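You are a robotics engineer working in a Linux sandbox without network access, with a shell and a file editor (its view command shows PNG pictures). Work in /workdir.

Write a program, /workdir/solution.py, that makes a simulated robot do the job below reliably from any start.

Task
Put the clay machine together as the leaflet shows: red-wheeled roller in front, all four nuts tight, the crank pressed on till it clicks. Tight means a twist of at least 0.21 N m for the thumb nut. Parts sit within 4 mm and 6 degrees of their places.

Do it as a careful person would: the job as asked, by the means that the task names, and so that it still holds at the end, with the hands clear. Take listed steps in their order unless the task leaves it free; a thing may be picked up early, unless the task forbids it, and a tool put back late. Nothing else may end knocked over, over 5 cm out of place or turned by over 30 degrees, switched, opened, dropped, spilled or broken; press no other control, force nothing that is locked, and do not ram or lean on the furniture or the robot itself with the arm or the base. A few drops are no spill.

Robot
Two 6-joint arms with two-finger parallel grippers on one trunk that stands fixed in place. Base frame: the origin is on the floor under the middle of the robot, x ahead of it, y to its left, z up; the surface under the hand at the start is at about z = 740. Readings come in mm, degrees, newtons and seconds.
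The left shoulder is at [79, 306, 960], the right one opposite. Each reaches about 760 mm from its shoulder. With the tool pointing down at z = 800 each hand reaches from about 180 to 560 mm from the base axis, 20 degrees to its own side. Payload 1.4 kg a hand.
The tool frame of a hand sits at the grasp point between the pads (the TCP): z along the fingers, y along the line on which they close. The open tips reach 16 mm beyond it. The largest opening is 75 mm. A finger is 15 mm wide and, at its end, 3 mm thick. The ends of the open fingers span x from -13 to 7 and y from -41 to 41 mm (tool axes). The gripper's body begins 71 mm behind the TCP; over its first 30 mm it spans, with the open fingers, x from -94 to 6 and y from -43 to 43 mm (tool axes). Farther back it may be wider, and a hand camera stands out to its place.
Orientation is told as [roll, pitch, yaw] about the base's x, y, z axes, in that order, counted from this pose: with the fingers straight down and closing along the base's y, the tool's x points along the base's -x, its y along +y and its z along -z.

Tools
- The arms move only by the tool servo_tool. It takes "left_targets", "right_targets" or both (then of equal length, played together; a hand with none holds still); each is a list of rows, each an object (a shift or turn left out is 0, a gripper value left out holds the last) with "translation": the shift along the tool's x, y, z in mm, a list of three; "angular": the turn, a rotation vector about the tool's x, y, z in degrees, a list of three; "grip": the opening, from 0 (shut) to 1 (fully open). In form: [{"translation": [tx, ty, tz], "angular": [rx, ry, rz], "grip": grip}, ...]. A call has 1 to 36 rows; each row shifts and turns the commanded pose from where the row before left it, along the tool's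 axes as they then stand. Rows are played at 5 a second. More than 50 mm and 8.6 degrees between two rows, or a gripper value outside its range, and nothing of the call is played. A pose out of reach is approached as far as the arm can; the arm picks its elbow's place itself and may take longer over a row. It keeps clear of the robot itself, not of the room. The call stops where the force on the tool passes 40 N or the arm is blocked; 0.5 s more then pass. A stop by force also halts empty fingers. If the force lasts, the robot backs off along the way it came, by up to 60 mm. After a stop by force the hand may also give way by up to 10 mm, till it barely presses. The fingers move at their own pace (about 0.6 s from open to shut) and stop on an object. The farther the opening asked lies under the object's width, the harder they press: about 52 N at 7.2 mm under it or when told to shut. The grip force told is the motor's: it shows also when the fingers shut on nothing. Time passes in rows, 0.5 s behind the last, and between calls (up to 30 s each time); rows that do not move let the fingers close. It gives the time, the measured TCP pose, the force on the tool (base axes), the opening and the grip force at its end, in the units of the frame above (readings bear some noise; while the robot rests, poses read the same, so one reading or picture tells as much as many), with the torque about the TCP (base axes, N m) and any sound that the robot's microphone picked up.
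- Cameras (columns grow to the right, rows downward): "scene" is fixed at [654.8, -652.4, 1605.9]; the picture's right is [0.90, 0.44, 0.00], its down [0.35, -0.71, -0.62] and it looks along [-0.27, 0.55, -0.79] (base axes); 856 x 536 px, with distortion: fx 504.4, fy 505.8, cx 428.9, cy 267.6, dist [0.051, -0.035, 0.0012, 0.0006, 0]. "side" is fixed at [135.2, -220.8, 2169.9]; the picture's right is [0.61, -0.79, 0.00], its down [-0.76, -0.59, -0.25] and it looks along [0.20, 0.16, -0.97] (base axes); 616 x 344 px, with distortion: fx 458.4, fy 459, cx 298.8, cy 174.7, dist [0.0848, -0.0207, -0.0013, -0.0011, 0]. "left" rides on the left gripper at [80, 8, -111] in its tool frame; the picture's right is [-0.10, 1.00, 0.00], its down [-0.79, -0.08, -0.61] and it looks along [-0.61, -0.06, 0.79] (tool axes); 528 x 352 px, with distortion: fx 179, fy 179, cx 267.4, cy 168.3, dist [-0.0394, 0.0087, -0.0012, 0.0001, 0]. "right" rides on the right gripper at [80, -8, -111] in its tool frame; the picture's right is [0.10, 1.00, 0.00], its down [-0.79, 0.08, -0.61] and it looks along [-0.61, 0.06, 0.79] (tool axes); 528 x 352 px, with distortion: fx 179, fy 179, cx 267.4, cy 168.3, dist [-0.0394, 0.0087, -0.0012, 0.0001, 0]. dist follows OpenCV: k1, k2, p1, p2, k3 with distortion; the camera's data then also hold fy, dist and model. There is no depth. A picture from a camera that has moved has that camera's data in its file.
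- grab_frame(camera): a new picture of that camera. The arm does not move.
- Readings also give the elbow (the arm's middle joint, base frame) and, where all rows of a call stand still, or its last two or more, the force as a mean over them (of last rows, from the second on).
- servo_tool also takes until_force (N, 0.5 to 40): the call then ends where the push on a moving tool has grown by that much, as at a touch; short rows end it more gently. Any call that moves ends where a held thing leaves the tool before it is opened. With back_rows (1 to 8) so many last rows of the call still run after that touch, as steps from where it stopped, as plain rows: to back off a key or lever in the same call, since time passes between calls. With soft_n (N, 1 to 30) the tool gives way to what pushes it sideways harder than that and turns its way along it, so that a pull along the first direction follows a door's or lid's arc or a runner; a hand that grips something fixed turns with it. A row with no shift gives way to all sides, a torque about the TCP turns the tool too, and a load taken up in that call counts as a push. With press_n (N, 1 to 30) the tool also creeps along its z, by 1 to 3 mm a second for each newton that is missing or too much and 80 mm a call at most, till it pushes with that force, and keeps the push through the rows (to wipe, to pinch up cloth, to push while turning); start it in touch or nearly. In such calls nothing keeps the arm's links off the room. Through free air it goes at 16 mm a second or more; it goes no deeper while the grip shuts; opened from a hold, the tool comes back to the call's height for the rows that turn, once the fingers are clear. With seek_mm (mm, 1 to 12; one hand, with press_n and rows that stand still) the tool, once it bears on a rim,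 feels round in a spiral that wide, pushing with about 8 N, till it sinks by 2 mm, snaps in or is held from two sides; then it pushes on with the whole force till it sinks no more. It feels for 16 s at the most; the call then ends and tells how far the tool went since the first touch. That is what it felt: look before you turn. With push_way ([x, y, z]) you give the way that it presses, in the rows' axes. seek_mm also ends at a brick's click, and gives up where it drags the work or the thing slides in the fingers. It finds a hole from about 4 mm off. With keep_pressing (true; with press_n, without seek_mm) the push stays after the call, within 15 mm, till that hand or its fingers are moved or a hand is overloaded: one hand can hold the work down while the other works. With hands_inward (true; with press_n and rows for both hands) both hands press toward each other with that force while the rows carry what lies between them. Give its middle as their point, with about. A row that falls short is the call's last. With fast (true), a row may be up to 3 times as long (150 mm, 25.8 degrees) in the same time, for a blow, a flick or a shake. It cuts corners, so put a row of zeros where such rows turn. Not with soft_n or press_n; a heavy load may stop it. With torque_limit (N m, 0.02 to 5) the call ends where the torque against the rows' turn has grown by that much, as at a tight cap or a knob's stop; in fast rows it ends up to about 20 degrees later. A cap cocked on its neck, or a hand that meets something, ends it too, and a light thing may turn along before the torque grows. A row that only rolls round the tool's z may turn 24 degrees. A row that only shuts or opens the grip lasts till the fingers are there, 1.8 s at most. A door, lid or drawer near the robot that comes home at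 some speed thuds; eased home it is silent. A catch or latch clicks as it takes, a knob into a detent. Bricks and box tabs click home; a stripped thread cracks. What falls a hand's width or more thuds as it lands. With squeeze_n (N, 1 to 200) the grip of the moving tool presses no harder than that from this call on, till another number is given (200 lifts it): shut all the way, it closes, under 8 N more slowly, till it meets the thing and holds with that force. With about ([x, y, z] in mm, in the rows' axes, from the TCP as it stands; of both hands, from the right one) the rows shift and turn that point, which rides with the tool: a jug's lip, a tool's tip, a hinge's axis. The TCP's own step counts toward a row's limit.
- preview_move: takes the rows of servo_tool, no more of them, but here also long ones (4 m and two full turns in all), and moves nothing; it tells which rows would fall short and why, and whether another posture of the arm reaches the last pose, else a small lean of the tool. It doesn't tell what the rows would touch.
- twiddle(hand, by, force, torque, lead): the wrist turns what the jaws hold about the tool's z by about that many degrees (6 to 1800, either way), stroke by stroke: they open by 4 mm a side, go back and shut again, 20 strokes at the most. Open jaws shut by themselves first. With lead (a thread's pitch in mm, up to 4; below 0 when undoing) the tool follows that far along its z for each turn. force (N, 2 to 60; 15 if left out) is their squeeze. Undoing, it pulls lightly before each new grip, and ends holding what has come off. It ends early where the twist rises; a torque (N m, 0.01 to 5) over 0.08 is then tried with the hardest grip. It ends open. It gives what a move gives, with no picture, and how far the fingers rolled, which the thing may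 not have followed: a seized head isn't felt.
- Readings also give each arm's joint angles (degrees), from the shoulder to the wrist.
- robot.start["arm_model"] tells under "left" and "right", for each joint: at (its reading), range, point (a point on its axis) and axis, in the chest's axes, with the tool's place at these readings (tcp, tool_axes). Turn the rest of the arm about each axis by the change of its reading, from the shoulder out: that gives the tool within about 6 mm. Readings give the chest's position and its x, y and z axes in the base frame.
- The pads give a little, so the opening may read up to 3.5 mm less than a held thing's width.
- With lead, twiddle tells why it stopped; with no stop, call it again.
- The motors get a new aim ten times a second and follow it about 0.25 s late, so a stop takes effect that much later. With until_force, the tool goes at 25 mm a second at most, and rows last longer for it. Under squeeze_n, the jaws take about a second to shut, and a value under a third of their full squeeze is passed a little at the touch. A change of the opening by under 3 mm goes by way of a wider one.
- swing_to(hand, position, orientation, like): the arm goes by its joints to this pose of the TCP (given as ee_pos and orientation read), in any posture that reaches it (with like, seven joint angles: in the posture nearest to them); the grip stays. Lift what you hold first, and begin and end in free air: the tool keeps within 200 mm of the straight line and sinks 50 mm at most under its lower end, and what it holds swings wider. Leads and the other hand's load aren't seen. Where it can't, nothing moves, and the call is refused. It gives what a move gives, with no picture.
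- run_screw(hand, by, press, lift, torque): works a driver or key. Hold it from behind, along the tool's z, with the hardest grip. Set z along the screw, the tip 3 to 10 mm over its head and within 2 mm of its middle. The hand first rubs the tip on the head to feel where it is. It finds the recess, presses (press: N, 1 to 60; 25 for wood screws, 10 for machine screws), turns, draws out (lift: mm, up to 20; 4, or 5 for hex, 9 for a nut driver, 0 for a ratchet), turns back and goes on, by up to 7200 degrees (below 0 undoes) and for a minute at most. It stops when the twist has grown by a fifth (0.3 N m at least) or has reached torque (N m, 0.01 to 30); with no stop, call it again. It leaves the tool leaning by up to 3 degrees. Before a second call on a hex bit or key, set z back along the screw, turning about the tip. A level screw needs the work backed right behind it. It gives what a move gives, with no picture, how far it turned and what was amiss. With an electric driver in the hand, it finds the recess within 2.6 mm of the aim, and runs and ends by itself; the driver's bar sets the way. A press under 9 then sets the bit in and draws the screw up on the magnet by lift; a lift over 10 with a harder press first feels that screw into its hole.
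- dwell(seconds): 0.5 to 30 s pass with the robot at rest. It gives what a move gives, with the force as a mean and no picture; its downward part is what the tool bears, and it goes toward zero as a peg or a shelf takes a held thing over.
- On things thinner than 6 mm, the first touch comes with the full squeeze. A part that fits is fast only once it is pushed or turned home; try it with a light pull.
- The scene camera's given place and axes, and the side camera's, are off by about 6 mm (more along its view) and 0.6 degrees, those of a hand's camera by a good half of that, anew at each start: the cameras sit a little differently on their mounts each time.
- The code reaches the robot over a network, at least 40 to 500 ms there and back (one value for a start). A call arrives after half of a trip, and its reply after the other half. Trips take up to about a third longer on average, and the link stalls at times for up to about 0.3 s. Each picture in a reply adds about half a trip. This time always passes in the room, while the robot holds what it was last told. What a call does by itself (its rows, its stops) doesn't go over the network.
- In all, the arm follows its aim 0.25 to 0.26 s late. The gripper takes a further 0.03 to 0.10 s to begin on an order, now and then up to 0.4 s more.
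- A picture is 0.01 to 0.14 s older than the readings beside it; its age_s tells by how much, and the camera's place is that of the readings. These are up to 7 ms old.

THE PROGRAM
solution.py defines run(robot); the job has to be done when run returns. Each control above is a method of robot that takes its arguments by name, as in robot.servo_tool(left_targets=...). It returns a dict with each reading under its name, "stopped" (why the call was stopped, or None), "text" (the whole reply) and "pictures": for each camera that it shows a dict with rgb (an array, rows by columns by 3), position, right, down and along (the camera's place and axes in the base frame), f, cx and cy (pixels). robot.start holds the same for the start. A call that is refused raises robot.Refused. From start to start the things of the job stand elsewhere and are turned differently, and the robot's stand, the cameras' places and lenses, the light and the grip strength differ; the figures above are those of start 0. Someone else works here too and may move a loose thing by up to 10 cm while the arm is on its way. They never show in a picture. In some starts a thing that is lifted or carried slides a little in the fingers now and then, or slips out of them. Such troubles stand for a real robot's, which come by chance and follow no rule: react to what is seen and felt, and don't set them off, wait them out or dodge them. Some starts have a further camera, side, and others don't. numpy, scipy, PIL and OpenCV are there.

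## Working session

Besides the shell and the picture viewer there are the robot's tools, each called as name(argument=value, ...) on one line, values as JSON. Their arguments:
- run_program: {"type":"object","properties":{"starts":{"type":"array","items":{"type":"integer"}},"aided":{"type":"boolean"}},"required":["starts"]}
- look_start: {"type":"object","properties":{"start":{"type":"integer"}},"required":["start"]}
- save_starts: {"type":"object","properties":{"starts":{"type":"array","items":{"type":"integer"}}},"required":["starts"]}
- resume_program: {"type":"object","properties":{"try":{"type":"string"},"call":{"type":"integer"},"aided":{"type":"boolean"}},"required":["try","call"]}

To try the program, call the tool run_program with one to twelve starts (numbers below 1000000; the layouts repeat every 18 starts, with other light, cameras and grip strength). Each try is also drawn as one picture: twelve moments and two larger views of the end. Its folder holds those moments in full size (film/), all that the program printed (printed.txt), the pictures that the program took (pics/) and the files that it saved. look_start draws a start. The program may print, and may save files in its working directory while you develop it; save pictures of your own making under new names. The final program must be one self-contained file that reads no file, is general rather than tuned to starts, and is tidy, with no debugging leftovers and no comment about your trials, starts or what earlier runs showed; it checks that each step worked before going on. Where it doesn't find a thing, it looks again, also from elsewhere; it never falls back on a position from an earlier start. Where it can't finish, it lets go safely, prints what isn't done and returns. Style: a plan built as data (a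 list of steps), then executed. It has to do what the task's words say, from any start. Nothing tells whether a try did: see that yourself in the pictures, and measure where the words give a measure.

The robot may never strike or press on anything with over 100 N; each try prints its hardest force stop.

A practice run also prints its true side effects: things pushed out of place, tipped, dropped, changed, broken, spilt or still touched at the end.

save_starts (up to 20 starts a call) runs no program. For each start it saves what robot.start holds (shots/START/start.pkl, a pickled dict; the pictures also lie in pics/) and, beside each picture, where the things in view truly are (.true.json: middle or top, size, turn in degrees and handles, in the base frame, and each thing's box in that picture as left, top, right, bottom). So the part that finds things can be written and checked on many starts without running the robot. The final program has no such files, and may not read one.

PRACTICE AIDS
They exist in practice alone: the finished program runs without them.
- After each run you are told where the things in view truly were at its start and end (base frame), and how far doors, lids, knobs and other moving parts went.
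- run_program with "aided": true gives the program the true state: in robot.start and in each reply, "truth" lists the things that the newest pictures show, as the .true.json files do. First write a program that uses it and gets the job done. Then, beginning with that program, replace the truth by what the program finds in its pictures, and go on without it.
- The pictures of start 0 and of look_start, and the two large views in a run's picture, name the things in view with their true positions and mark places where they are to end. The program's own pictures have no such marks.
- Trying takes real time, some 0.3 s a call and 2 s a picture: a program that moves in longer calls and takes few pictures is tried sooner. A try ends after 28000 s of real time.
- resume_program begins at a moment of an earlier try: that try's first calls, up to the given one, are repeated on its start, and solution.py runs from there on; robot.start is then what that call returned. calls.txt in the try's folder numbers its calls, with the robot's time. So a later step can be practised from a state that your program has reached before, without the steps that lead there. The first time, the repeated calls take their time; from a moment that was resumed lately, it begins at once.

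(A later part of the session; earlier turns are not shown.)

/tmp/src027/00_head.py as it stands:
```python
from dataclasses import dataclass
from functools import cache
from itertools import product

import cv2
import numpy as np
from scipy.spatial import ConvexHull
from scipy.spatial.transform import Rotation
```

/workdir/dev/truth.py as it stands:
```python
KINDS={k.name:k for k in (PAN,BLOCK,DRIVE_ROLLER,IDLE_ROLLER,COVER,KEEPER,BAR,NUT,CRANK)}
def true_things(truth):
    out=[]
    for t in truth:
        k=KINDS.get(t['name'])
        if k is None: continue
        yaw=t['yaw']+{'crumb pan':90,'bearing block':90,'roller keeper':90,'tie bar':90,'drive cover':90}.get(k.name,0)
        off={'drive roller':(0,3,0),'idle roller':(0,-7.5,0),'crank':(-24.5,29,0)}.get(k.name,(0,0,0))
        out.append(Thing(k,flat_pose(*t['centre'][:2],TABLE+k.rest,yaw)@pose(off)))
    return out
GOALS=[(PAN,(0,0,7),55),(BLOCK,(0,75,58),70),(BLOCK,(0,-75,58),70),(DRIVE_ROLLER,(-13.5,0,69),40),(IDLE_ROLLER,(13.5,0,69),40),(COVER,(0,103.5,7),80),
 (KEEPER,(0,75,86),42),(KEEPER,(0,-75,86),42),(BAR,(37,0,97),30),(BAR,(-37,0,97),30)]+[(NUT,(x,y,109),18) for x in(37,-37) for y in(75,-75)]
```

run_program(starts=[0,3,4,5,8,9,10,11,12,13,14,17], aided=true)

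```text
start 0: the simulator could not run this start; take another

start 3: the program ran to its end; ended at 2890 s after 736 calls; force stops 0; side effects: none; picture: runs/028_start3/film.png
truly, at the start (base frame, mm): crumb pan middle [441.0, 188.0, 750.0], turned 147.0 degrees; bearing block middle [32.0, 551.0, 754.0], turned 68.0 degrees; roller keeper middle [239.0, 696.0, 752.0], turned -180.0 degrees; tie bar middle [553.0, 406.0, 746.0], turned 94.0 degrees; bearing block middle [378.0, 633.0, 754.0], turned -160.0 degrees; roller keeper middle [169.0, 644.0, 752.0], turned -151.0 degrees; tie bar middle [586.0, 206.0, 746.0], turned 140.0 degrees; drive roller middle [259.0, 313.0, 760.0], turned 47.0 degrees; idle roller middle [293.0, 363.0, 760.0], turned 47.0 degrees; drive cover middle [132.0, 475.0, 791.0], turned -28.0 degrees; crank middle [648.0, 288.0, 750.0], turned 30.0 degrees; thumb nut middle [120.0, 562.0, 748.0], turned -6.0 degrees; thumb nut middle [182.0, 436.0, 748.0], turned -48.0 degrees; thumb nut middle [120.0, 734.0, 748.0], turned 99.0 degrees; thumb nut middle [282.0, 592.0, 748.0], turned -17.0 degrees; roller rest middle [277.0, 338.0, 747.0], turned -43.0 degrees
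truly, at the end (base frame, mm): crumb pan middle [404.0, 460.0, 758.0], turned 135.0 degrees; bearing block middle [456.0, 406.0, 814.0], turned -45.0 degrees; roller keeper middle [350.0, 513.0, 828.0], turned 135.0 degrees; tie bar middle [430.0, 486.0, 846.0], turned 135.0 degrees; bearing block middle [349.0, 513.0, 814.0], turned 135.0 degrees; roller keeper middle [457.0, 406.0, 828.0], turned 135.0 degrees; tie bar middle [377.0, 434.0, 846.0], turned 135.0 degrees; drive roller middle [395.0, 447.0, 812.0], turned -135.0 degrees; idle roller middle [407.0, 474.0, 812.0], turned 45.0 degrees; drive cover middle [330.0, 533.0, 799.0], turned -45.0 degrees; crank middle [479.0, 364.0, 787.0], turned -140.0 degrees; thumb nut middle [324.0, 486.0, 860.0], turned 177.0 degrees; thumb nut middle [430.0, 380.0, 860.0], turned 119.0 degrees; thumb nut middle [482.0, 433.0, 860.0], turned 68.0 degrees; thumb nut middle [376.0, 539.0, 860.0], turned 38.0 degrees; roller rest middle [277.0, 337.0, 747.0], turned -43.0 degrees
set the right roller keeper on: the roller keeper is not where it was
start the front right nut: the thumb nut is not where it was
start the front right nut: the thumb nut is not where it was
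start the front right nut: no thumb nut is to be seen
start the front right nut: the thumb nut is not where it was
start the front right nut: the thumb nut is not where it was
start the front right nut: no thumb nut is to be seen
start the front right nut: the thumb nut is not where it was
start the front right nut: the thumb nut is not where it was
start the front right nut: no thumb nut is to be seen
The clay machine is put together.

start 4: the simulator could not run this start; take another

start 5: the simulator could not run this start; take another

start 8: the simulator could not run this start; take another

start 9: the simulator could not run this start; take another

start 10: the program ran to its end; ended at 2667 s after 656 calls; force stops 0; side effects: none; picture: runs/028_start10/film.png
truly, at the start (base frame, mm): crumb pan middle [321.0, -152.0, 750.0], turned 173.0 degrees; bearing block middle [639.0, 338.0, 754.0], turned -20.0 degrees; roller keeper middle [624.0, 135.0, 752.0], turned 133.0 degrees; tie bar middle [476.0, -197.0, 746.0], turned -115.0 degrees; bearing block middle [368.0, 263.0, 754.0], turned -179.0 degrees; roller keeper middle [518.0, 350.0, 752.0], turned 112.0 degrees; tie bar middle [659.0, -51.0, 746.0], turned 88.0 degrees; drive roller middle [306.0, 22.0, 760.0], turned 8.0 degrees; idle roller middle [364.0, 41.0, 760.0], turned 8.0 degrees; drive cover middle [525.0, 279.0, 791.0], turned -96.0 degrees; crank middle [633.0, -195.0, 750.0], turned -11.0 degrees; thumb nut middle [308.0, 432.0, 748.0], turned -15.0 degrees; thumb nut middle [294.0, 207.0, 748.0], turned 31.0 degrees; thumb nut middle [557.0, 421.0, 748.0], turned -167.0 degrees; thumb nut middle [563.0, 206.0, 748.0], turned -103.0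 degrees; roller rest middle [336.0, 31.0, 747.0], turned -82.0 degrees
truly, at the end (base frame, mm): crumb pan middle [511.0, 40.0, 758.0], turned 90.0 degrees; bearing block middle [510.0, -35.0, 814.0], turned -90.0 degrees; roller keeper middle [510.0, -35.0, 828.0], turned 90.0 degrees; tie bar middle [547.0, 40.0, 846.0], turned -90.0 degrees; bearing block middle [509.0, 115.0, 814.0], turned 90.0 degrees; roller keeper middle [509.0, 115.0, 828.0], turned 90.0 degrees; tie bar middle [473.0, 40.0, 846.0], turned 90.0 degrees; drive roller middle [496.0, 37.0, 812.0], turned 180.0 degrees; idle roller middle [523.0, 47.0, 812.0], turned -180.0 degrees; drive cover middle [510.0, 141.0, 799.0], turned -91.0 degrees; crank middle [494.0, -81.0, 787.0], turned 180.0 degrees; thumb nut middle [473.0, -35.0, 860.0], turned 152.0 degrees; thumb nut middle [547.0, -35.0, 860.0], turned -97.0 degrees; thumb nut middle [473.0, 115.0, 860.0], turned 168.0 degrees; thumb nut middle [547.0, 115.0, 860.0], turned -47.0 degrees; stepping stone middle [550.0, -535.0, 747.0], turned -90.0 degrees
The clay machine is put together.

start 11: the simulator could not run this start; take another

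start 12: the simulator could not run this start; take another

start 13: the simulator could not run this start; take another

start 14: the program did not end by itself; ended at 89 s after 25 calls; force stops 0; side effects: none; picture: runs/028_start14/film.png
truly, at the start (base frame, mm): crumb pan middle [325.0, -433.0, 750.0], turned -129.0 degrees; bearing block middle [382.0, 133.0, 754.0], turned -141.0 degrees; roller keeper middle [599.0, -67.0, 752.0], turned -174.0 degrees; tie bar middle [373.0, -259.0, 746.0], turned -17.0 degrees; bearing block middle [700.0, 224.0, 754.0], turned 154.0 degrees; roller keeper middle [557.0, 298.0, 752.0], turned -52.0 degrees; tie bar middle [505.0, -435.0, 746.0], turned -21.0 degrees; drive roller middle [304.0, -47.0, 760.0], turned -6.0 degrees; idle roller middle [364.0, -43.0, 760.0], turned -6.0 degrees; drive cover middle [397.0, 267.0, 791.0], turned 146.0 degrees; crank middle [541.0, -326.0, 750.0], turned 19.0 degrees; thumb nut middle [411.0, 365.0, 748.0], turned -89.0 degrees; thumb nut middle [286.0, 168.0, 748.0], turned 164.0 degrees; thumb nut middle [543.0, 197.0, 748.0], turned -97.0 degrees; thumb nut middle [598.0, 44.0, 748.0], turned -68.0 degrees; roller rest middle [335.0, -46.0, 747.0], turned -96.0 degrees
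truly, at the end (base frame, mm): crumb pan middle [325.0, -433.0, 750.0], turned -129.0 degrees; bearing block middle [382.0, 133.0, 754.0], turned -141.0 degrees; roller keeper middle [599.0, -67.0, 752.0], turned -174.0 degrees; tie bar middle [373.0, -259.0, 746.0], turned -17.0 degrees; bearing block middle [700.0, 224.0, 754.0], turned 154.0 degrees; roller keeper middle [557.0, 298.0, 752.0], turned -52.0 degrees; tie bar middle [505.0, -435.0, 746.0], turned -21.0 degrees; drive roller middle [304.0, -47.0, 760.0], turned -6.0 degrees; idle roller middle [364.0, -43.0, 760.0], turned -6.0 degrees; drive cover middle [397.0, 267.0, 791.0], turned 146.0 degrees; crank middle [541.0, -326.0, 750.0], turned 19.0 degrees; thumb nut middle [411.0, 365.0, 748.0], turned -89.0 degrees; thumb nut middle [286.0, 168.0, 748.0], turned 164.0 degrees; thumb nut middle [543.0, 197.0, 748.0], turned -97.0 degrees; thumb nut middle [598.0, 44.0, 748.0], turned -68.0 degrees; roller rest middle [335.0, -46.0, 747.0], turned -96.0 degrees

start 17: the simulator could not run this start; take another
```

```bash
free -m; cat /sys/fs/cgroup/memory.max /sys/fs/cgroup/memory.peak /sys/fs/cgroup/memory.events 2>&1; nproc; ps aux --sort=-rss | head -5 | cut -c1-160; cd /workdir; ls runs | grep 028; ls runs/028_start14 runs/028_start0 2>&1| head -20; cat runs/028_start14/printed.txt | tail; cat /tmp/m1.txt /tmp/m2.txt; df -h /workdir /tmp; du -sh runs
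```

```text
               total        used        free      shared  buff/cache   available
Mem:            3987         387        3578          13         256        3600
Swap:              0           0           0
cat: /sys/fs/cgroup/memory.max: No such file or directory
cat: /sys/fs/cgroup/memory.peak: No such file or directory
cat: /sys/fs/cgroup/memory.events: No such file or directory
2
USER       PID %CPU %MEM    VSZ   RSS TTY      STAT START   TIME COMMAND
root         1  0.5  0.3  68320 13956 ?        S<Ll Dec21   3:12 /process_api --firecracker-init --addr 0.0.0.0:2024 --max-ws-buffer-size 32768 --block-local-co
agent     4432  0.0  0.1   7112  4228 ?        R    02:01   0:00 ps aux --sort=-rss
agent     4434  0.0  0.0   7696  3352 ?        S    02:01   0:00 cut -c1-160
028_start0
028_start10
028_start11
028_start12
028_start13
028_start14
028_start17
028_start3
028_start4
028_start5
028_start8
028_start9
runs/028_start0:
ck_0.pkl
pics
printed.txt
said.txt
solution.py

runs/028_start14:
calls.txt
ck_0.pkl
film
film.png
pics
printed.txt
said.txt
solution.py
The clay machine is put together.
0 calls 572 rows 6381 t180 {}
The clay machine is put together.
1 calls 585 rows 6741 t1086 {}
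The clay machine is put together.
2 calls 528 rows 6330 t161 {}
The clay machine is put together.
3 calls 445 rows 5558 t106 {}
The clay machine is put together.
4 calls 505 rows 6247 t145 {}
The clay machine is put together.
5 calls 549 rows 6362 t134 {}
The clay machine is put together.
6 calls 509 rows 6305 t162 {}
The clay machine is put together.
7 calls 494 rows 6043 t128 {}
The clay machine is put together.
8 calls 574 rows 6537 t169 {}
The clay machine is put together.
9 calls 572 rows 6601 t369 {}
The clay machine is put together.
10 calls 504 rows 6070 t926 {}
The clay machine is put together.
11 calls 493 rows 6071 t167 {}
The clay machine is put together.
12 calls 601 rows 6797 t185 {}
The clay machine is put together.
13 calls 521 rows 6273 t155 {}
The clay machine is put together.
14 calls 528 rows 6342 t199 {}
The clay machine is put together.
15 calls 502 rows 6085 t130 {}
The clay machine is put together.
16 calls 491 rows 6040 t128 {}
The clay machine is put together.
17 calls 554 rows 6422 t121 {}
Filesystem      Size  Used Avail Use% Mounted on
/dev/vda        252G  4.0G   78G   5% /
/dev/vda        252G  4.0G   78G   5% /
2.5G	runs
```

```bash
cd /workdir; for n in 0 4 5 8 9 11 12 13 14 17; do echo "== $n: $(ls runs/028_start$n | tr '\n' ' ') pics $(ls runs/028_start$n/pics | wc -l)"; tail -3 runs/028_start$n/printed.txt | cut -c1-200; tail -2 runs/028_start$n/said.txt; done; dmesg 2>&1 | tail -5; ls -la --time-style=full-iso runs/028_start0 runs/028_start0/pics | tail -8;  ls -la --time-style=full-iso runs/028_start10 | head -40
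```

```text
== 0: ck_0.pkl pics printed.txt said.txt solution.py  pics 32
[0] checkpoint 0 call 0
== 4: ck_0.pkl pics printed.txt said.txt solution.py  pics 32
[0] checkpoint 0 call 0
== 5: ck_0.pkl pics printed.txt said.txt solution.py  pics 32
[0] checkpoint 0 call 0
== 8: ck_0.pkl pics printed.txt said.txt solution.py  pics 32
[0] checkpoint 0 call 0
== 9: ck_0.pkl pics printed.txt said.txt solution.py  pics 32
[0] checkpoint 0 call 0
== 11: ck_0.pkl pics printed.txt said.txt solution.py  pics 32
[0] checkpoint 0 call 0
== 12: ck_0.pkl pics printed.txt said.txt solution.py  pics 32
[0] checkpoint 0 call 0
== 13: ck_0.pkl pics printed.txt said.txt solution.py  pics 32
[0] checkpoint 0 call 0
== 14: calls.txt ck_0.pkl film film.png pics printed.txt said.txt solution.py  pics 32
[0] checkpoint 0 call 0
== 17: ck_0.pkl pics printed.txt said.txt solution.py  pics 32
[0] checkpoint 0 call 0
bash: line 211: dmesg: command not found
-rw-r--r-- 1 agent agent    279 1970-01-01 00:00:00.000000000 +0000 027_right.json
-rw-r--r-- 1 agent agent 249914 1970-01-01 00:00:00.000000000 +0000 027_right.png
-rw-r--r-- 1 agent agent    275 1970-01-01 00:00:00.000000000 +0000 030_right.json
-rw-r--r-- 1 agent agent 238950 1970-01-01 00:00:00.000000000 +0000 030_right.png
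-rw-r--r-- 1 agent agent    277 1970-01-01 00:00:00.000000000 +0000 033_right.json
-rw-r--r-- 1 agent agent 227002 1970-01-01 00:00:00.000000000 +0000 033_right.png
-rw-r--r-- 1 agent agent    277 1970-01-01 00:00:00.000000000 +0000 036_right.json
-rw-r--r-- 1 agent agent 229991 1970-01-01 00:00:00.000000000 +0000 036_right.png
total 62096
drwxr-xr-x  4 agent agent     4096 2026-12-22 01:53:05.819880330 +0000 .
drwxr-xr-x 65 agent agent     4096 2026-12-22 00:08:07.924269618 +0000 ..
-rw-r--r--  1 agent agent    15328 1970-01-01 00:00:00.000000000 +0000 calls.txt
-rw-r--r--  1 agent agent  3156020 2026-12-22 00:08:15.568112831 +0000 ck_0.pkl
-rw-r--r--  1 agent agent   144880 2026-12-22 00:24:10.432211471 +0000 ck_1.pkl
-rw-r--r--  1 agent agent   189146 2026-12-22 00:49:24.480018405 +0000 ck_10.pkl
-rw-r--r--  1 agent agent   193663 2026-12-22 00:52:05.203497356 +0000 ck_11.pkl
-rw-r--r--  1 agent agent   198189 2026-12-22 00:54:50.945288679 +0000 ck_12.pkl
-rw-r--r--  1 agent agent   199122 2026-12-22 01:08:19.133600172 +0000 ck_13.pkl
-rw-r--r--  1 agent agent   202863 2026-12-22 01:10:01.412722407 +0000 ck_14.pkl
-rw-r--r--  1 agent agent   203860 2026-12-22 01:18:51.695219961 +0000 ck_15.pkl
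-rw-r--r--  1 agent agent   206893 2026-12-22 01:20:56.306970189 +0000 ck_16.pkl
-rw-r--r--  1 agent agent   207887 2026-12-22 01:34:18.283246623 +0000 ck_17.pkl
-rw-r--r--  1 agent agent   210902 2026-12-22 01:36:11.269305549 +0000 ck_18.pkl
-rw-r--r--  1 agent agent   211891 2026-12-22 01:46:53.652913424 +0000 ck_19.pkl
-rw-r--r--  1 agent agent   151937 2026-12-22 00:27:48.297804710 +0000 ck_2.pkl
-rw-r--r--  1 agent agent   214258 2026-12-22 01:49:20.346587067 +0000 ck_20.pkl
-rw-r--r--  1 agent agent   155144 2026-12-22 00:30:32.888461345 +0000 ck_3.pkl
-rw-r--r--  1 agent agent   158351 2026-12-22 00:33:16.952751924 +0000 ck_4.pkl
-rw-r--r--  1 agent agent   162873 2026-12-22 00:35:37.308781518 +0000 ck_5.pkl
-rw-r--r--  1 agent agent   167392 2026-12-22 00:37:46.068926506 +0000 ck_6.pkl
-rw-r--r--  1 agent agent   171933 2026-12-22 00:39:52.420420057 +0000 ck_7.pkl
-rw-r--r--  1 agent agent   175781 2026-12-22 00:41:59.842282249 +0000 ck_8.pkl
-rw-r--r--  1 agent agent   184019 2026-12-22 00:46:09.714748274 +0000 ck_9.pkl
-rw-r--r--  1 agent agent   215405 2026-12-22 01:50:44.238162869 +0000 ck_end.pkl
drwxr-xr-x  2 agent agent     4096 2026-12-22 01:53:05.575880322 +0000 film
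-rw-r--r--  1 agent agent  1289184 1970-01-01 00:00:00.000000000 +0000 film.png
-rw-r--r--  1 agent agent 55014842 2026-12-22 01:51:09.667876327 +0000 log.pkl
drwxr-xr-x  2 agent agent     4096 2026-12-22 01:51:09.539876323 +0000 pics
-rw-r--r--  1 agent agent       34 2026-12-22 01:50:44.223875450 +0000 printed.txt
-rw-r--r--  1 agent agent     4325 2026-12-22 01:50:44.238162869 +0000 said.txt
-rw-r--r--  1 agent agent   111578 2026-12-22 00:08:05.017507170 +0000 solution.py
```

```bash
cd /workdir; free -m; ps aux --sort=-%mem | head -8; wc -l src/*.py; cat dev/mk.sh; cat dev/harness.py; df -h . /tmp
```

```text
               total        used        free      shared  buff/cache   available
Mem:            3987         384        3601          13         236        3602
Swap:              0           0           0
USER       PID %CPU %MEM    VSZ   RSS TTY      STAT START   TIME COMMAND
root         1  0.5  0.3  68836 14292 ?        S<Ll Dec21   3:12 /process_api --firecracker-init --addr 0.0.0.0:2024 --max-ws-buffer-size 32768 --block-local-connections --log-vsock-port 5002 --control-vsock-port 5001 --listen-vsock-port 2024 --tcp-readiness-only --auth-required
agent     4570  0.0  0.1   7112  4212 ?        R    02:02   0:00 ps aux --sort=-%mem
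agent      446  0.0  0.0   6076  3520 ?        Ss   Dec21   0:01 bash /dev/fd/3
agent     4565  0.0  0.0   6076  3336 ?        S    02:02   0:00 bash /dev/fd/3
agent     4571  0.0  0.0   7696  3184 ?        S    02:02   0:00 head -8
agent     4566  0.0  0.0   5816  2784 ?        S    02:02   0:00 bash /dev/fd/3
     9 src/00_head.py
   215 src/10_geometry.py
    71 src/20_linkage.py
   109 src/22_drive.py
   121 src/25_shapes.py
    76 src/27_parts.py
   189 src/30_view.py
    77 src/32_calibration.py
   181 src/35_finding.py
   128 src/40_hand.py
   181 src/45_grasps.py
   239 src/50_bench.py
   276 src/60_handling.py
    96 src/65_nuts.py
    46 src/70_crank.py
   107 src/80_plan.py
  2121 total
#!/bin/bash
# [CK=path/ck_x.pkl] mk.sh [extra files]: dev build
cd /workdir; (for f in src/*.py; do cat $f; echo; echo; done; cat dev/truth.py "$@" dev/harness.py
[ -n "$CK" ] && python -c "import base64,zlib;print('CHECKPOINT=%r'%base64.b64encode(zlib.compress(open('$CK','rb').read())))") > solution.py; python -c "import ast;ast.parse(open('solution.py').read())"

# ---- dev harness
import pickle, time, traceback, io, base64, zlib
_G = globals()
class _P(pickle.Pickler):
    def persistent_id(s, o):
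        if isinstance(o, Recorder): return ('robot',)
        if isinstance(o, Kind): return ('name', next(k for k, v in _G.items() if v is o))
        if isinstance(o, type) and _G.get(o.__name__) is o and o.__module__ == Kind.__module__: return ('name', o.__name__)
class Recorder:
    def __init__(s, robot):
        s.robot, s.start, s.Refused, s.log, s.tag, s.base = robot, robot.start, robot.Refused, [], '', 0
    def __getattr__(s, name):
        if name.startswith('__'): raise AttributeError(name)
        def call(**kw):
            rep = getattr(s.robot, name)(**kw)
            s.log.append(dict(rep, call=name, args=kw, tag=s.tag, n=s.base + len(s.log) + 1))
            return rep
        return call
    def note(s, **kw):
        if s.log: s.log[-1].update(kw)
    def say(s, *a):
        with open('said.txt', 'a') as f: print('[%d]' % (s.base + len(s.log)), *a, file=f)
    def save(s): pickle.dump((s.start, s.log), open('log.pkl', 'wb'))
    def checkpoint(s, name, state):
        f = io.BytesIO(); n = s.base + len(s.log); _P(f).dump((n, state)); open('ck_%s.pkl' % name, 'wb').write(f.getvalue()); s.say('checkpoint', name, 'call', n)
    def restore(s, data=None):
        class U(pickle.Unpickler):
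            def persistent_load(u, p): return s if p[0] == 'robot' else _G[p[1]]
        s.base, state = U(io.BytesIO(data or zlib.decompress(base64.b64decode(CHECKPOINT)))).load(); return state
np.set_printoptions(precision=2, suppress=True, linewidth=200)
def six(a): return as_six(a) * [1, 1, 1, 57.3, 57.3, 57.3]
if 'run' in _G:
    _run = run
    def run(robot):
        rec = Recorder(robot)
        try: _run(rec)
        finally: rec.save()
Filesystem      Size  Used Avail Use% Mounted on
/dev/vda        252G  4.0G   78G   5% /
/dev/vda        252G  4.0G   78G   5% /
```

```bash
cd /workdir; cat src/00_head.py src/30_view.py
```

```text
from contextlib import contextmanager, suppress
from dataclasses import dataclass, replace
from functools import cache
from itertools import islice, product

import cv2
import numpy as np
from scipy.spatial import ConvexHull
from scipy.spatial.transform import Rotation
# ---------------------------------------------------------------- pictures and edge fitting

class View:
    """One picture with its lens, prepared for measuring edges."""

    def __init__(self, picture):
        self.rgb = picture["rgb"]
        self.size = np.array(self.rgb.shape[1::-1])
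        self.focal = np.array([picture["f"], picture.get("fy", picture["f"])])
        self.centre = np.array([picture["cx"], picture["cy"]])
        self.lens = np.array(picture.get("dist", np.zeros(5)), float)
        axes = np.array([picture["right"], picture["down"], picture["along"]], float).T
        self.camera = pose(picture["position"], Rotation.from_matrix(axes).as_matrix())
        smooth = cv2.GaussianBlur(self.rgb.astype(np.float32), (0, 0), 0.6)
        mixing = np.array([[0.33, 0.34, 0.33], [0.7, -0.7, 0], [0.35, 0.35, -0.7]], np.float32)
        self.channels = smooth @ mixing.T
        self.brightness = cv2.GaussianBlur(self.channels[..., 0], (0, 0), 3)
        self.free = np.ones(self.rgb.shape[:2], np.uint8)
        self.maps = {}

    def project(self, points):
        """Pixels of points that are given in the camera's axes."""
        x, y = np.moveaxis(np.clip(points[..., :2] / np.maximum(points[..., 2:], 1), -2.2, 2.2), -1, 0)
        k1, k2, p1, p2 = self.lens[:4]
        r2 = x * x + y * y
        near = np.minimum(r2, 4.0 if self.focal[0] < 250 else 1.3)
        radial = 1 + k1 * near + k2 * near * near
        bent = np.stack([x * radial + 2 * p1 * x * y + p2 * (r2 + 2 * x * x),
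                         y * radial + p1 * (r2 + 2 * y * y) + 2 * p2 * x * y], -1)
        return bent * self.focal + self.centre

    def rays(self, pixels):
        """Directions, in the camera's axes, of the given pixels."""
        matrix = np.array([[self.focal[0], 0, self.centre[0]], [0, self.focal[1], self.centre[1]], [0, 0, 1]])
        flat = cv2.undistortPoints(np.array(pixels, float).reshape(-1, 1, 2), matrix, self.lens).reshape(-1, 2)
        return np.c_[flat, np.ones(len(flat))]

    def sample(self, image, pixels, how=cv2.INTER_LINEAR):
        spots = np.asarray(pixels, np.float32).reshape(-1, 2)
        grid = np.pad(spots, ((0, 64 - len(spots) % 64), (0, 0))).reshape(-1, 64, 2)
        values = cv2.remap(image, grid, None, how, borderMode=cv2.BORDER_REPLICATE).reshape(-1, *image.shape[2:])
        return values[:len(spots)].reshape(np.shape(pixels)[:-1] + image.shape[2:])

    def mask_gripper(self, tool, width):
        """Leaves out what the gripper covers; tool is its pose in the camera's axes."""
        covered = np.zeros_like(self.free)
        body = [(6, y, z) for y in (-width / 2 - 27, width / 2 + 27) for z in (-65, -120)]
        pieces = [np.vstack(pair) for side in (-1, 1) for sections in [finger_sections(width, side)]
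                  for pair in zip(sections, sections[1:])]
        for corners in [*pieces, body, [(6, y, z) for y in (-46, 46) for z in (-69, -190)]]:
            pixels = self.project(carry(tool, corners)).astype(np.float32)
            cv2.fillConvexPoly(covered, np.rint(cv2.convexHull(pixels)).astype(int), 1)
        self.free = 1 - cv2.dilate(covered, cv2.getStructuringElement(cv2.MORPH_ELLIPSE, (5, 5)))
        self.maps = {}

    def shows(self, points):
        pixels = self.project(points)
        inside = (points[:, 2] > 15) & (pixels > 2).all(1) & (pixels < self.size - 3).all(1)
        return inside & (self.sample(self.free, pixels, cv2.INTER_NEAREST) > 0)

    def visible_edges(self, shape, place, others=(), whole=False):
        """Edge points and directions of a shape at a place (camera axes) that nothing covers, or only itself."""
        eye = inverse(place)[:3, 3]
        points, tangents = shape.contours(eye)
        seen = carry(place, points)
        keep = (whole | self.shows(seen)) & ~shape.hides(eye, points)
        for other, other_place in others:
            back = inverse(other_place)
            keep[keep] = ~other.hides(back[:3, 3], carry(back, seen[keep]), 0.3)
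        cells = np.floor(self.project(seen[keep]) / 1.6) @ (1, 4096)
        apart = np.flatnonzero(keep)[np.sort(np.unique(cells, return_index=True)[1])]
        return points[apart], tangents[apart]

    def normals(self, seen, directions):
        along = unit(self.project(seen + 0.2 * directions) - self.project(seen))
        return np.c_[-along[:, 1], along[:, 0]]

    def edge_peaks(self, pixels, normals, reach):
        """Offsets and strengths of the edges met along each normal, up to reach pixels away."""
        steps = np.arange(-reach - 1, reach + 1.01, 0.5)
        line = pixels[:, None] + steps[None, :, None] * normals[:, None]
        along = (normals[:, ::-1] * [1, -1])[:, None]
        profile = sum(self.sample(self.channels, line + k * along, cv2.INTER_CUBIC) for k in (-1.2, 0, 1.2)) / 3
        slope = np.linalg.norm(profile[:, 2:] - profile[:, :-2], axis=2)
        before, here, after = slope[:, :-2], slope[:, 1:-1], slope[:, 2:]
        offsets = steps[2:-2] + 0.25 * (after - before) / np.maximum(2 * here - before - after, 1e-6)
        contrast = here / (self.sample(self.brightness, line[:, 2:-2]) + 25)
        peak = (here > before) & (here >= after) & (contrast > 0.014)
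        peak &= self.sample(self.free, line[:, 2:-2], cv2.INTER_NEAREST) > 0
        return np.where(peak, offsets, 0), np.where(peak, contrast / (contrast + 0.04), 0)

    def edge_maps(self, blur):
        """For eight directions, how near each pixel lies to an edge that runs that way."""
        if blur not in self.maps:
            gx, gy = (cv2.Sobel(self.channels, cv2.CV_32F, *order, scale=0.125) for order in ((1, 0), (0, 1)))
            xx, xy, yy = (gx * gx).sum(2), (gx * gy).sum(2), (gy * gy).sum(2)
            angle, slope = 0.5 * np.arctan2(2 * xy, xx - yy), np.sqrt(xx + yy)
            rows, columns = np.indices(slope.shape, np.float32)
            ahead, behind = (cv2.remap(slope, columns + k * np.cos(angle), rows + k * np.sin(angle), cv2.INTER_LINEAR)
                             for k in (1, -1))
            contrast = np.maximum(slope / (self.brightness + 25) - 0.012, 0)
            strength = contrast / (contrast + 0.03) * (slope >= np.maximum(ahead, behind))
            layers = [cv2.GaussianBlur(strength * np.cos(angle - k * np.pi / 8) ** 16, (0, 0), blur) for k in range(8)]
            layers = np.minimum(np.array(layers) * 2.5 * blur, 1)
            self.maps[blur] = (layers - 0.6 * layers.mean(0)) * self.free
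        return self.maps[blur]

    def edge_score(self, pixels, normals, blur):
        """The mean support that sets of edge pixels (last but one axis) find in the picture."""
        ways = np.rint(np.arctan2(normals[..., 1], normals[..., 0]) * 8 / np.pi).astype(int) % 8
        spots = np.rint(pixels).astype(int)
        inside = ((spots >= 0) & (spots < self.size)).all(-1)
        spots = np.clip(spots, 0, self.size - 1)
        return (self.edge_maps(blur)[ways, spots[..., 1], spots[..., 0]] * inside).mean(-1)


class Fit:
    """A shape's place in the camera's axes, with its covariance and how well the edges agree."""

    def __init__(self, place, covariance=np.eye(6) * 1e6, score=0.0, count=0):
        self.place, self.covariance, self.score, self.count = place, covariance, score, count
        self.support = (score - 0.2) * count


def match_edges(view, points, tangents, place, reach):
    """Measures the picture's edges near the given ones, and how these move with the pose."""
    seen = carry(place, points)
    pixels = view.project(seen)
    normals = view.normals(seen, tangents @ place[:3, :3].T)
    slope = np.stack([((view.project(seen + 0.1 * axis) - pixels) * normals).sum(1) for axis in place[:3, :3].T], 1)
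    jacobian = 10 * np.c_[slope, np.cross(points, slope)]
    return (jacobian, *view.edge_peaks(pixels, normals, reach))


def best_peaks(offsets, strengths, predicted, width):
    misses = offsets - predicted[:, None]
    weights = strengths / (1 + (misses / width) ** 2) ** 2
    rows, pick = np.arange(len(offsets)), weights.argmax(1)
    return offsets[rows, pick], weights[rows, pick]


def fit_shape(view, shape, guess, sigma, others=(), start=None, widths=(3.0, 1.8, 1.0, 0.7)):
    """Moves a shape from its guessed place until its edges lie on the picture's.

    sigma is how far the guess may be off: six deviations in the shape's axes, or a covariance.
    """
    prior = np.linalg.inv(np.diag(sigma ** 2) if np.ndim(sigma) == 1 else sigma)
    place = guess if start is None else start
    for width in widths:
        points, tangents = view.visible_edges(shape, place, others)
        if len(points) < 12:
            return Fit(guess)
        jacobian, offsets, strengths = match_edges(view, points, tangents, place, np.ceil(2 * width + 1))
        drift, step = as_six(inverse(guess) @ place), np.zeros(6)
        trust = 1 / (0.6 + 0.5 * width) ** 2
        for _ in range(6):
            found, weights = best_peaks(offsets, strengths, jacobian @ step, width)
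            information = trust * (jacobian.T * weights) @ jacobian + prior
            step = np.linalg.solve(information, trust * jacobian.T @ (weights * found) - prior @ drift)
        place = place @ nudge(step)
    score = best_peaks(offsets, strengths, jacobian @ step, 1.2)[1].mean()
    return Fit(place, np.linalg.inv(information), score, len(points))


def thin_out(count, most):
    return np.linspace(0, count - 1, min(count, most)).astype(int)


def sweep(view, shape, guess, reach, roll, others=(), keep=4):
    """The most promising places that turning the camera by up to reach and roll degrees gives a shape."""
    points, tangents = view.visible_edges(shape, guess, others)
    if len(points) < 12:
        return []
    some = thin_out(len(points), 90)
    seen, directions = carry(guess, points[some]), tangents[some] @ guess[:3, :3].T
    sight = unit(seen.mean(0))
    across = unit(np.cross(sight, EY))
    pitch = np.degrees(2.2 / view.focal[0])
    pans = np.arange(-np.ceil(reach / pitch), np.ceil(reach / pitch) + 1) * pitch
    rolls = np.arange(-np.ceil(roll / 3), np.ceil(roll / 3) + 1) * 3
    grid = np.stack(np.meshgrid(pans, pans, rolls), -1).reshape(-1, 3)
    turns = Rotation.from_rotvec(grid @ [across, np.cross(sight, across), sight], degrees=True).as_matrix()
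    scores = view.edge_score(view.project(seen @ turns.transpose(0, 2, 1)), view.normals(seen, directions), 2.0)
    places = []
    while len(places) < keep and scores.max() > 0:
        best = scores.argmax()
        places.append(pose(rotation=turns[best]) @ guess)
        scores[np.linalg.norm((grid - grid[best]) / [pitch, pitch, 4], axis=1) < 2.1] = 0
    return places
```

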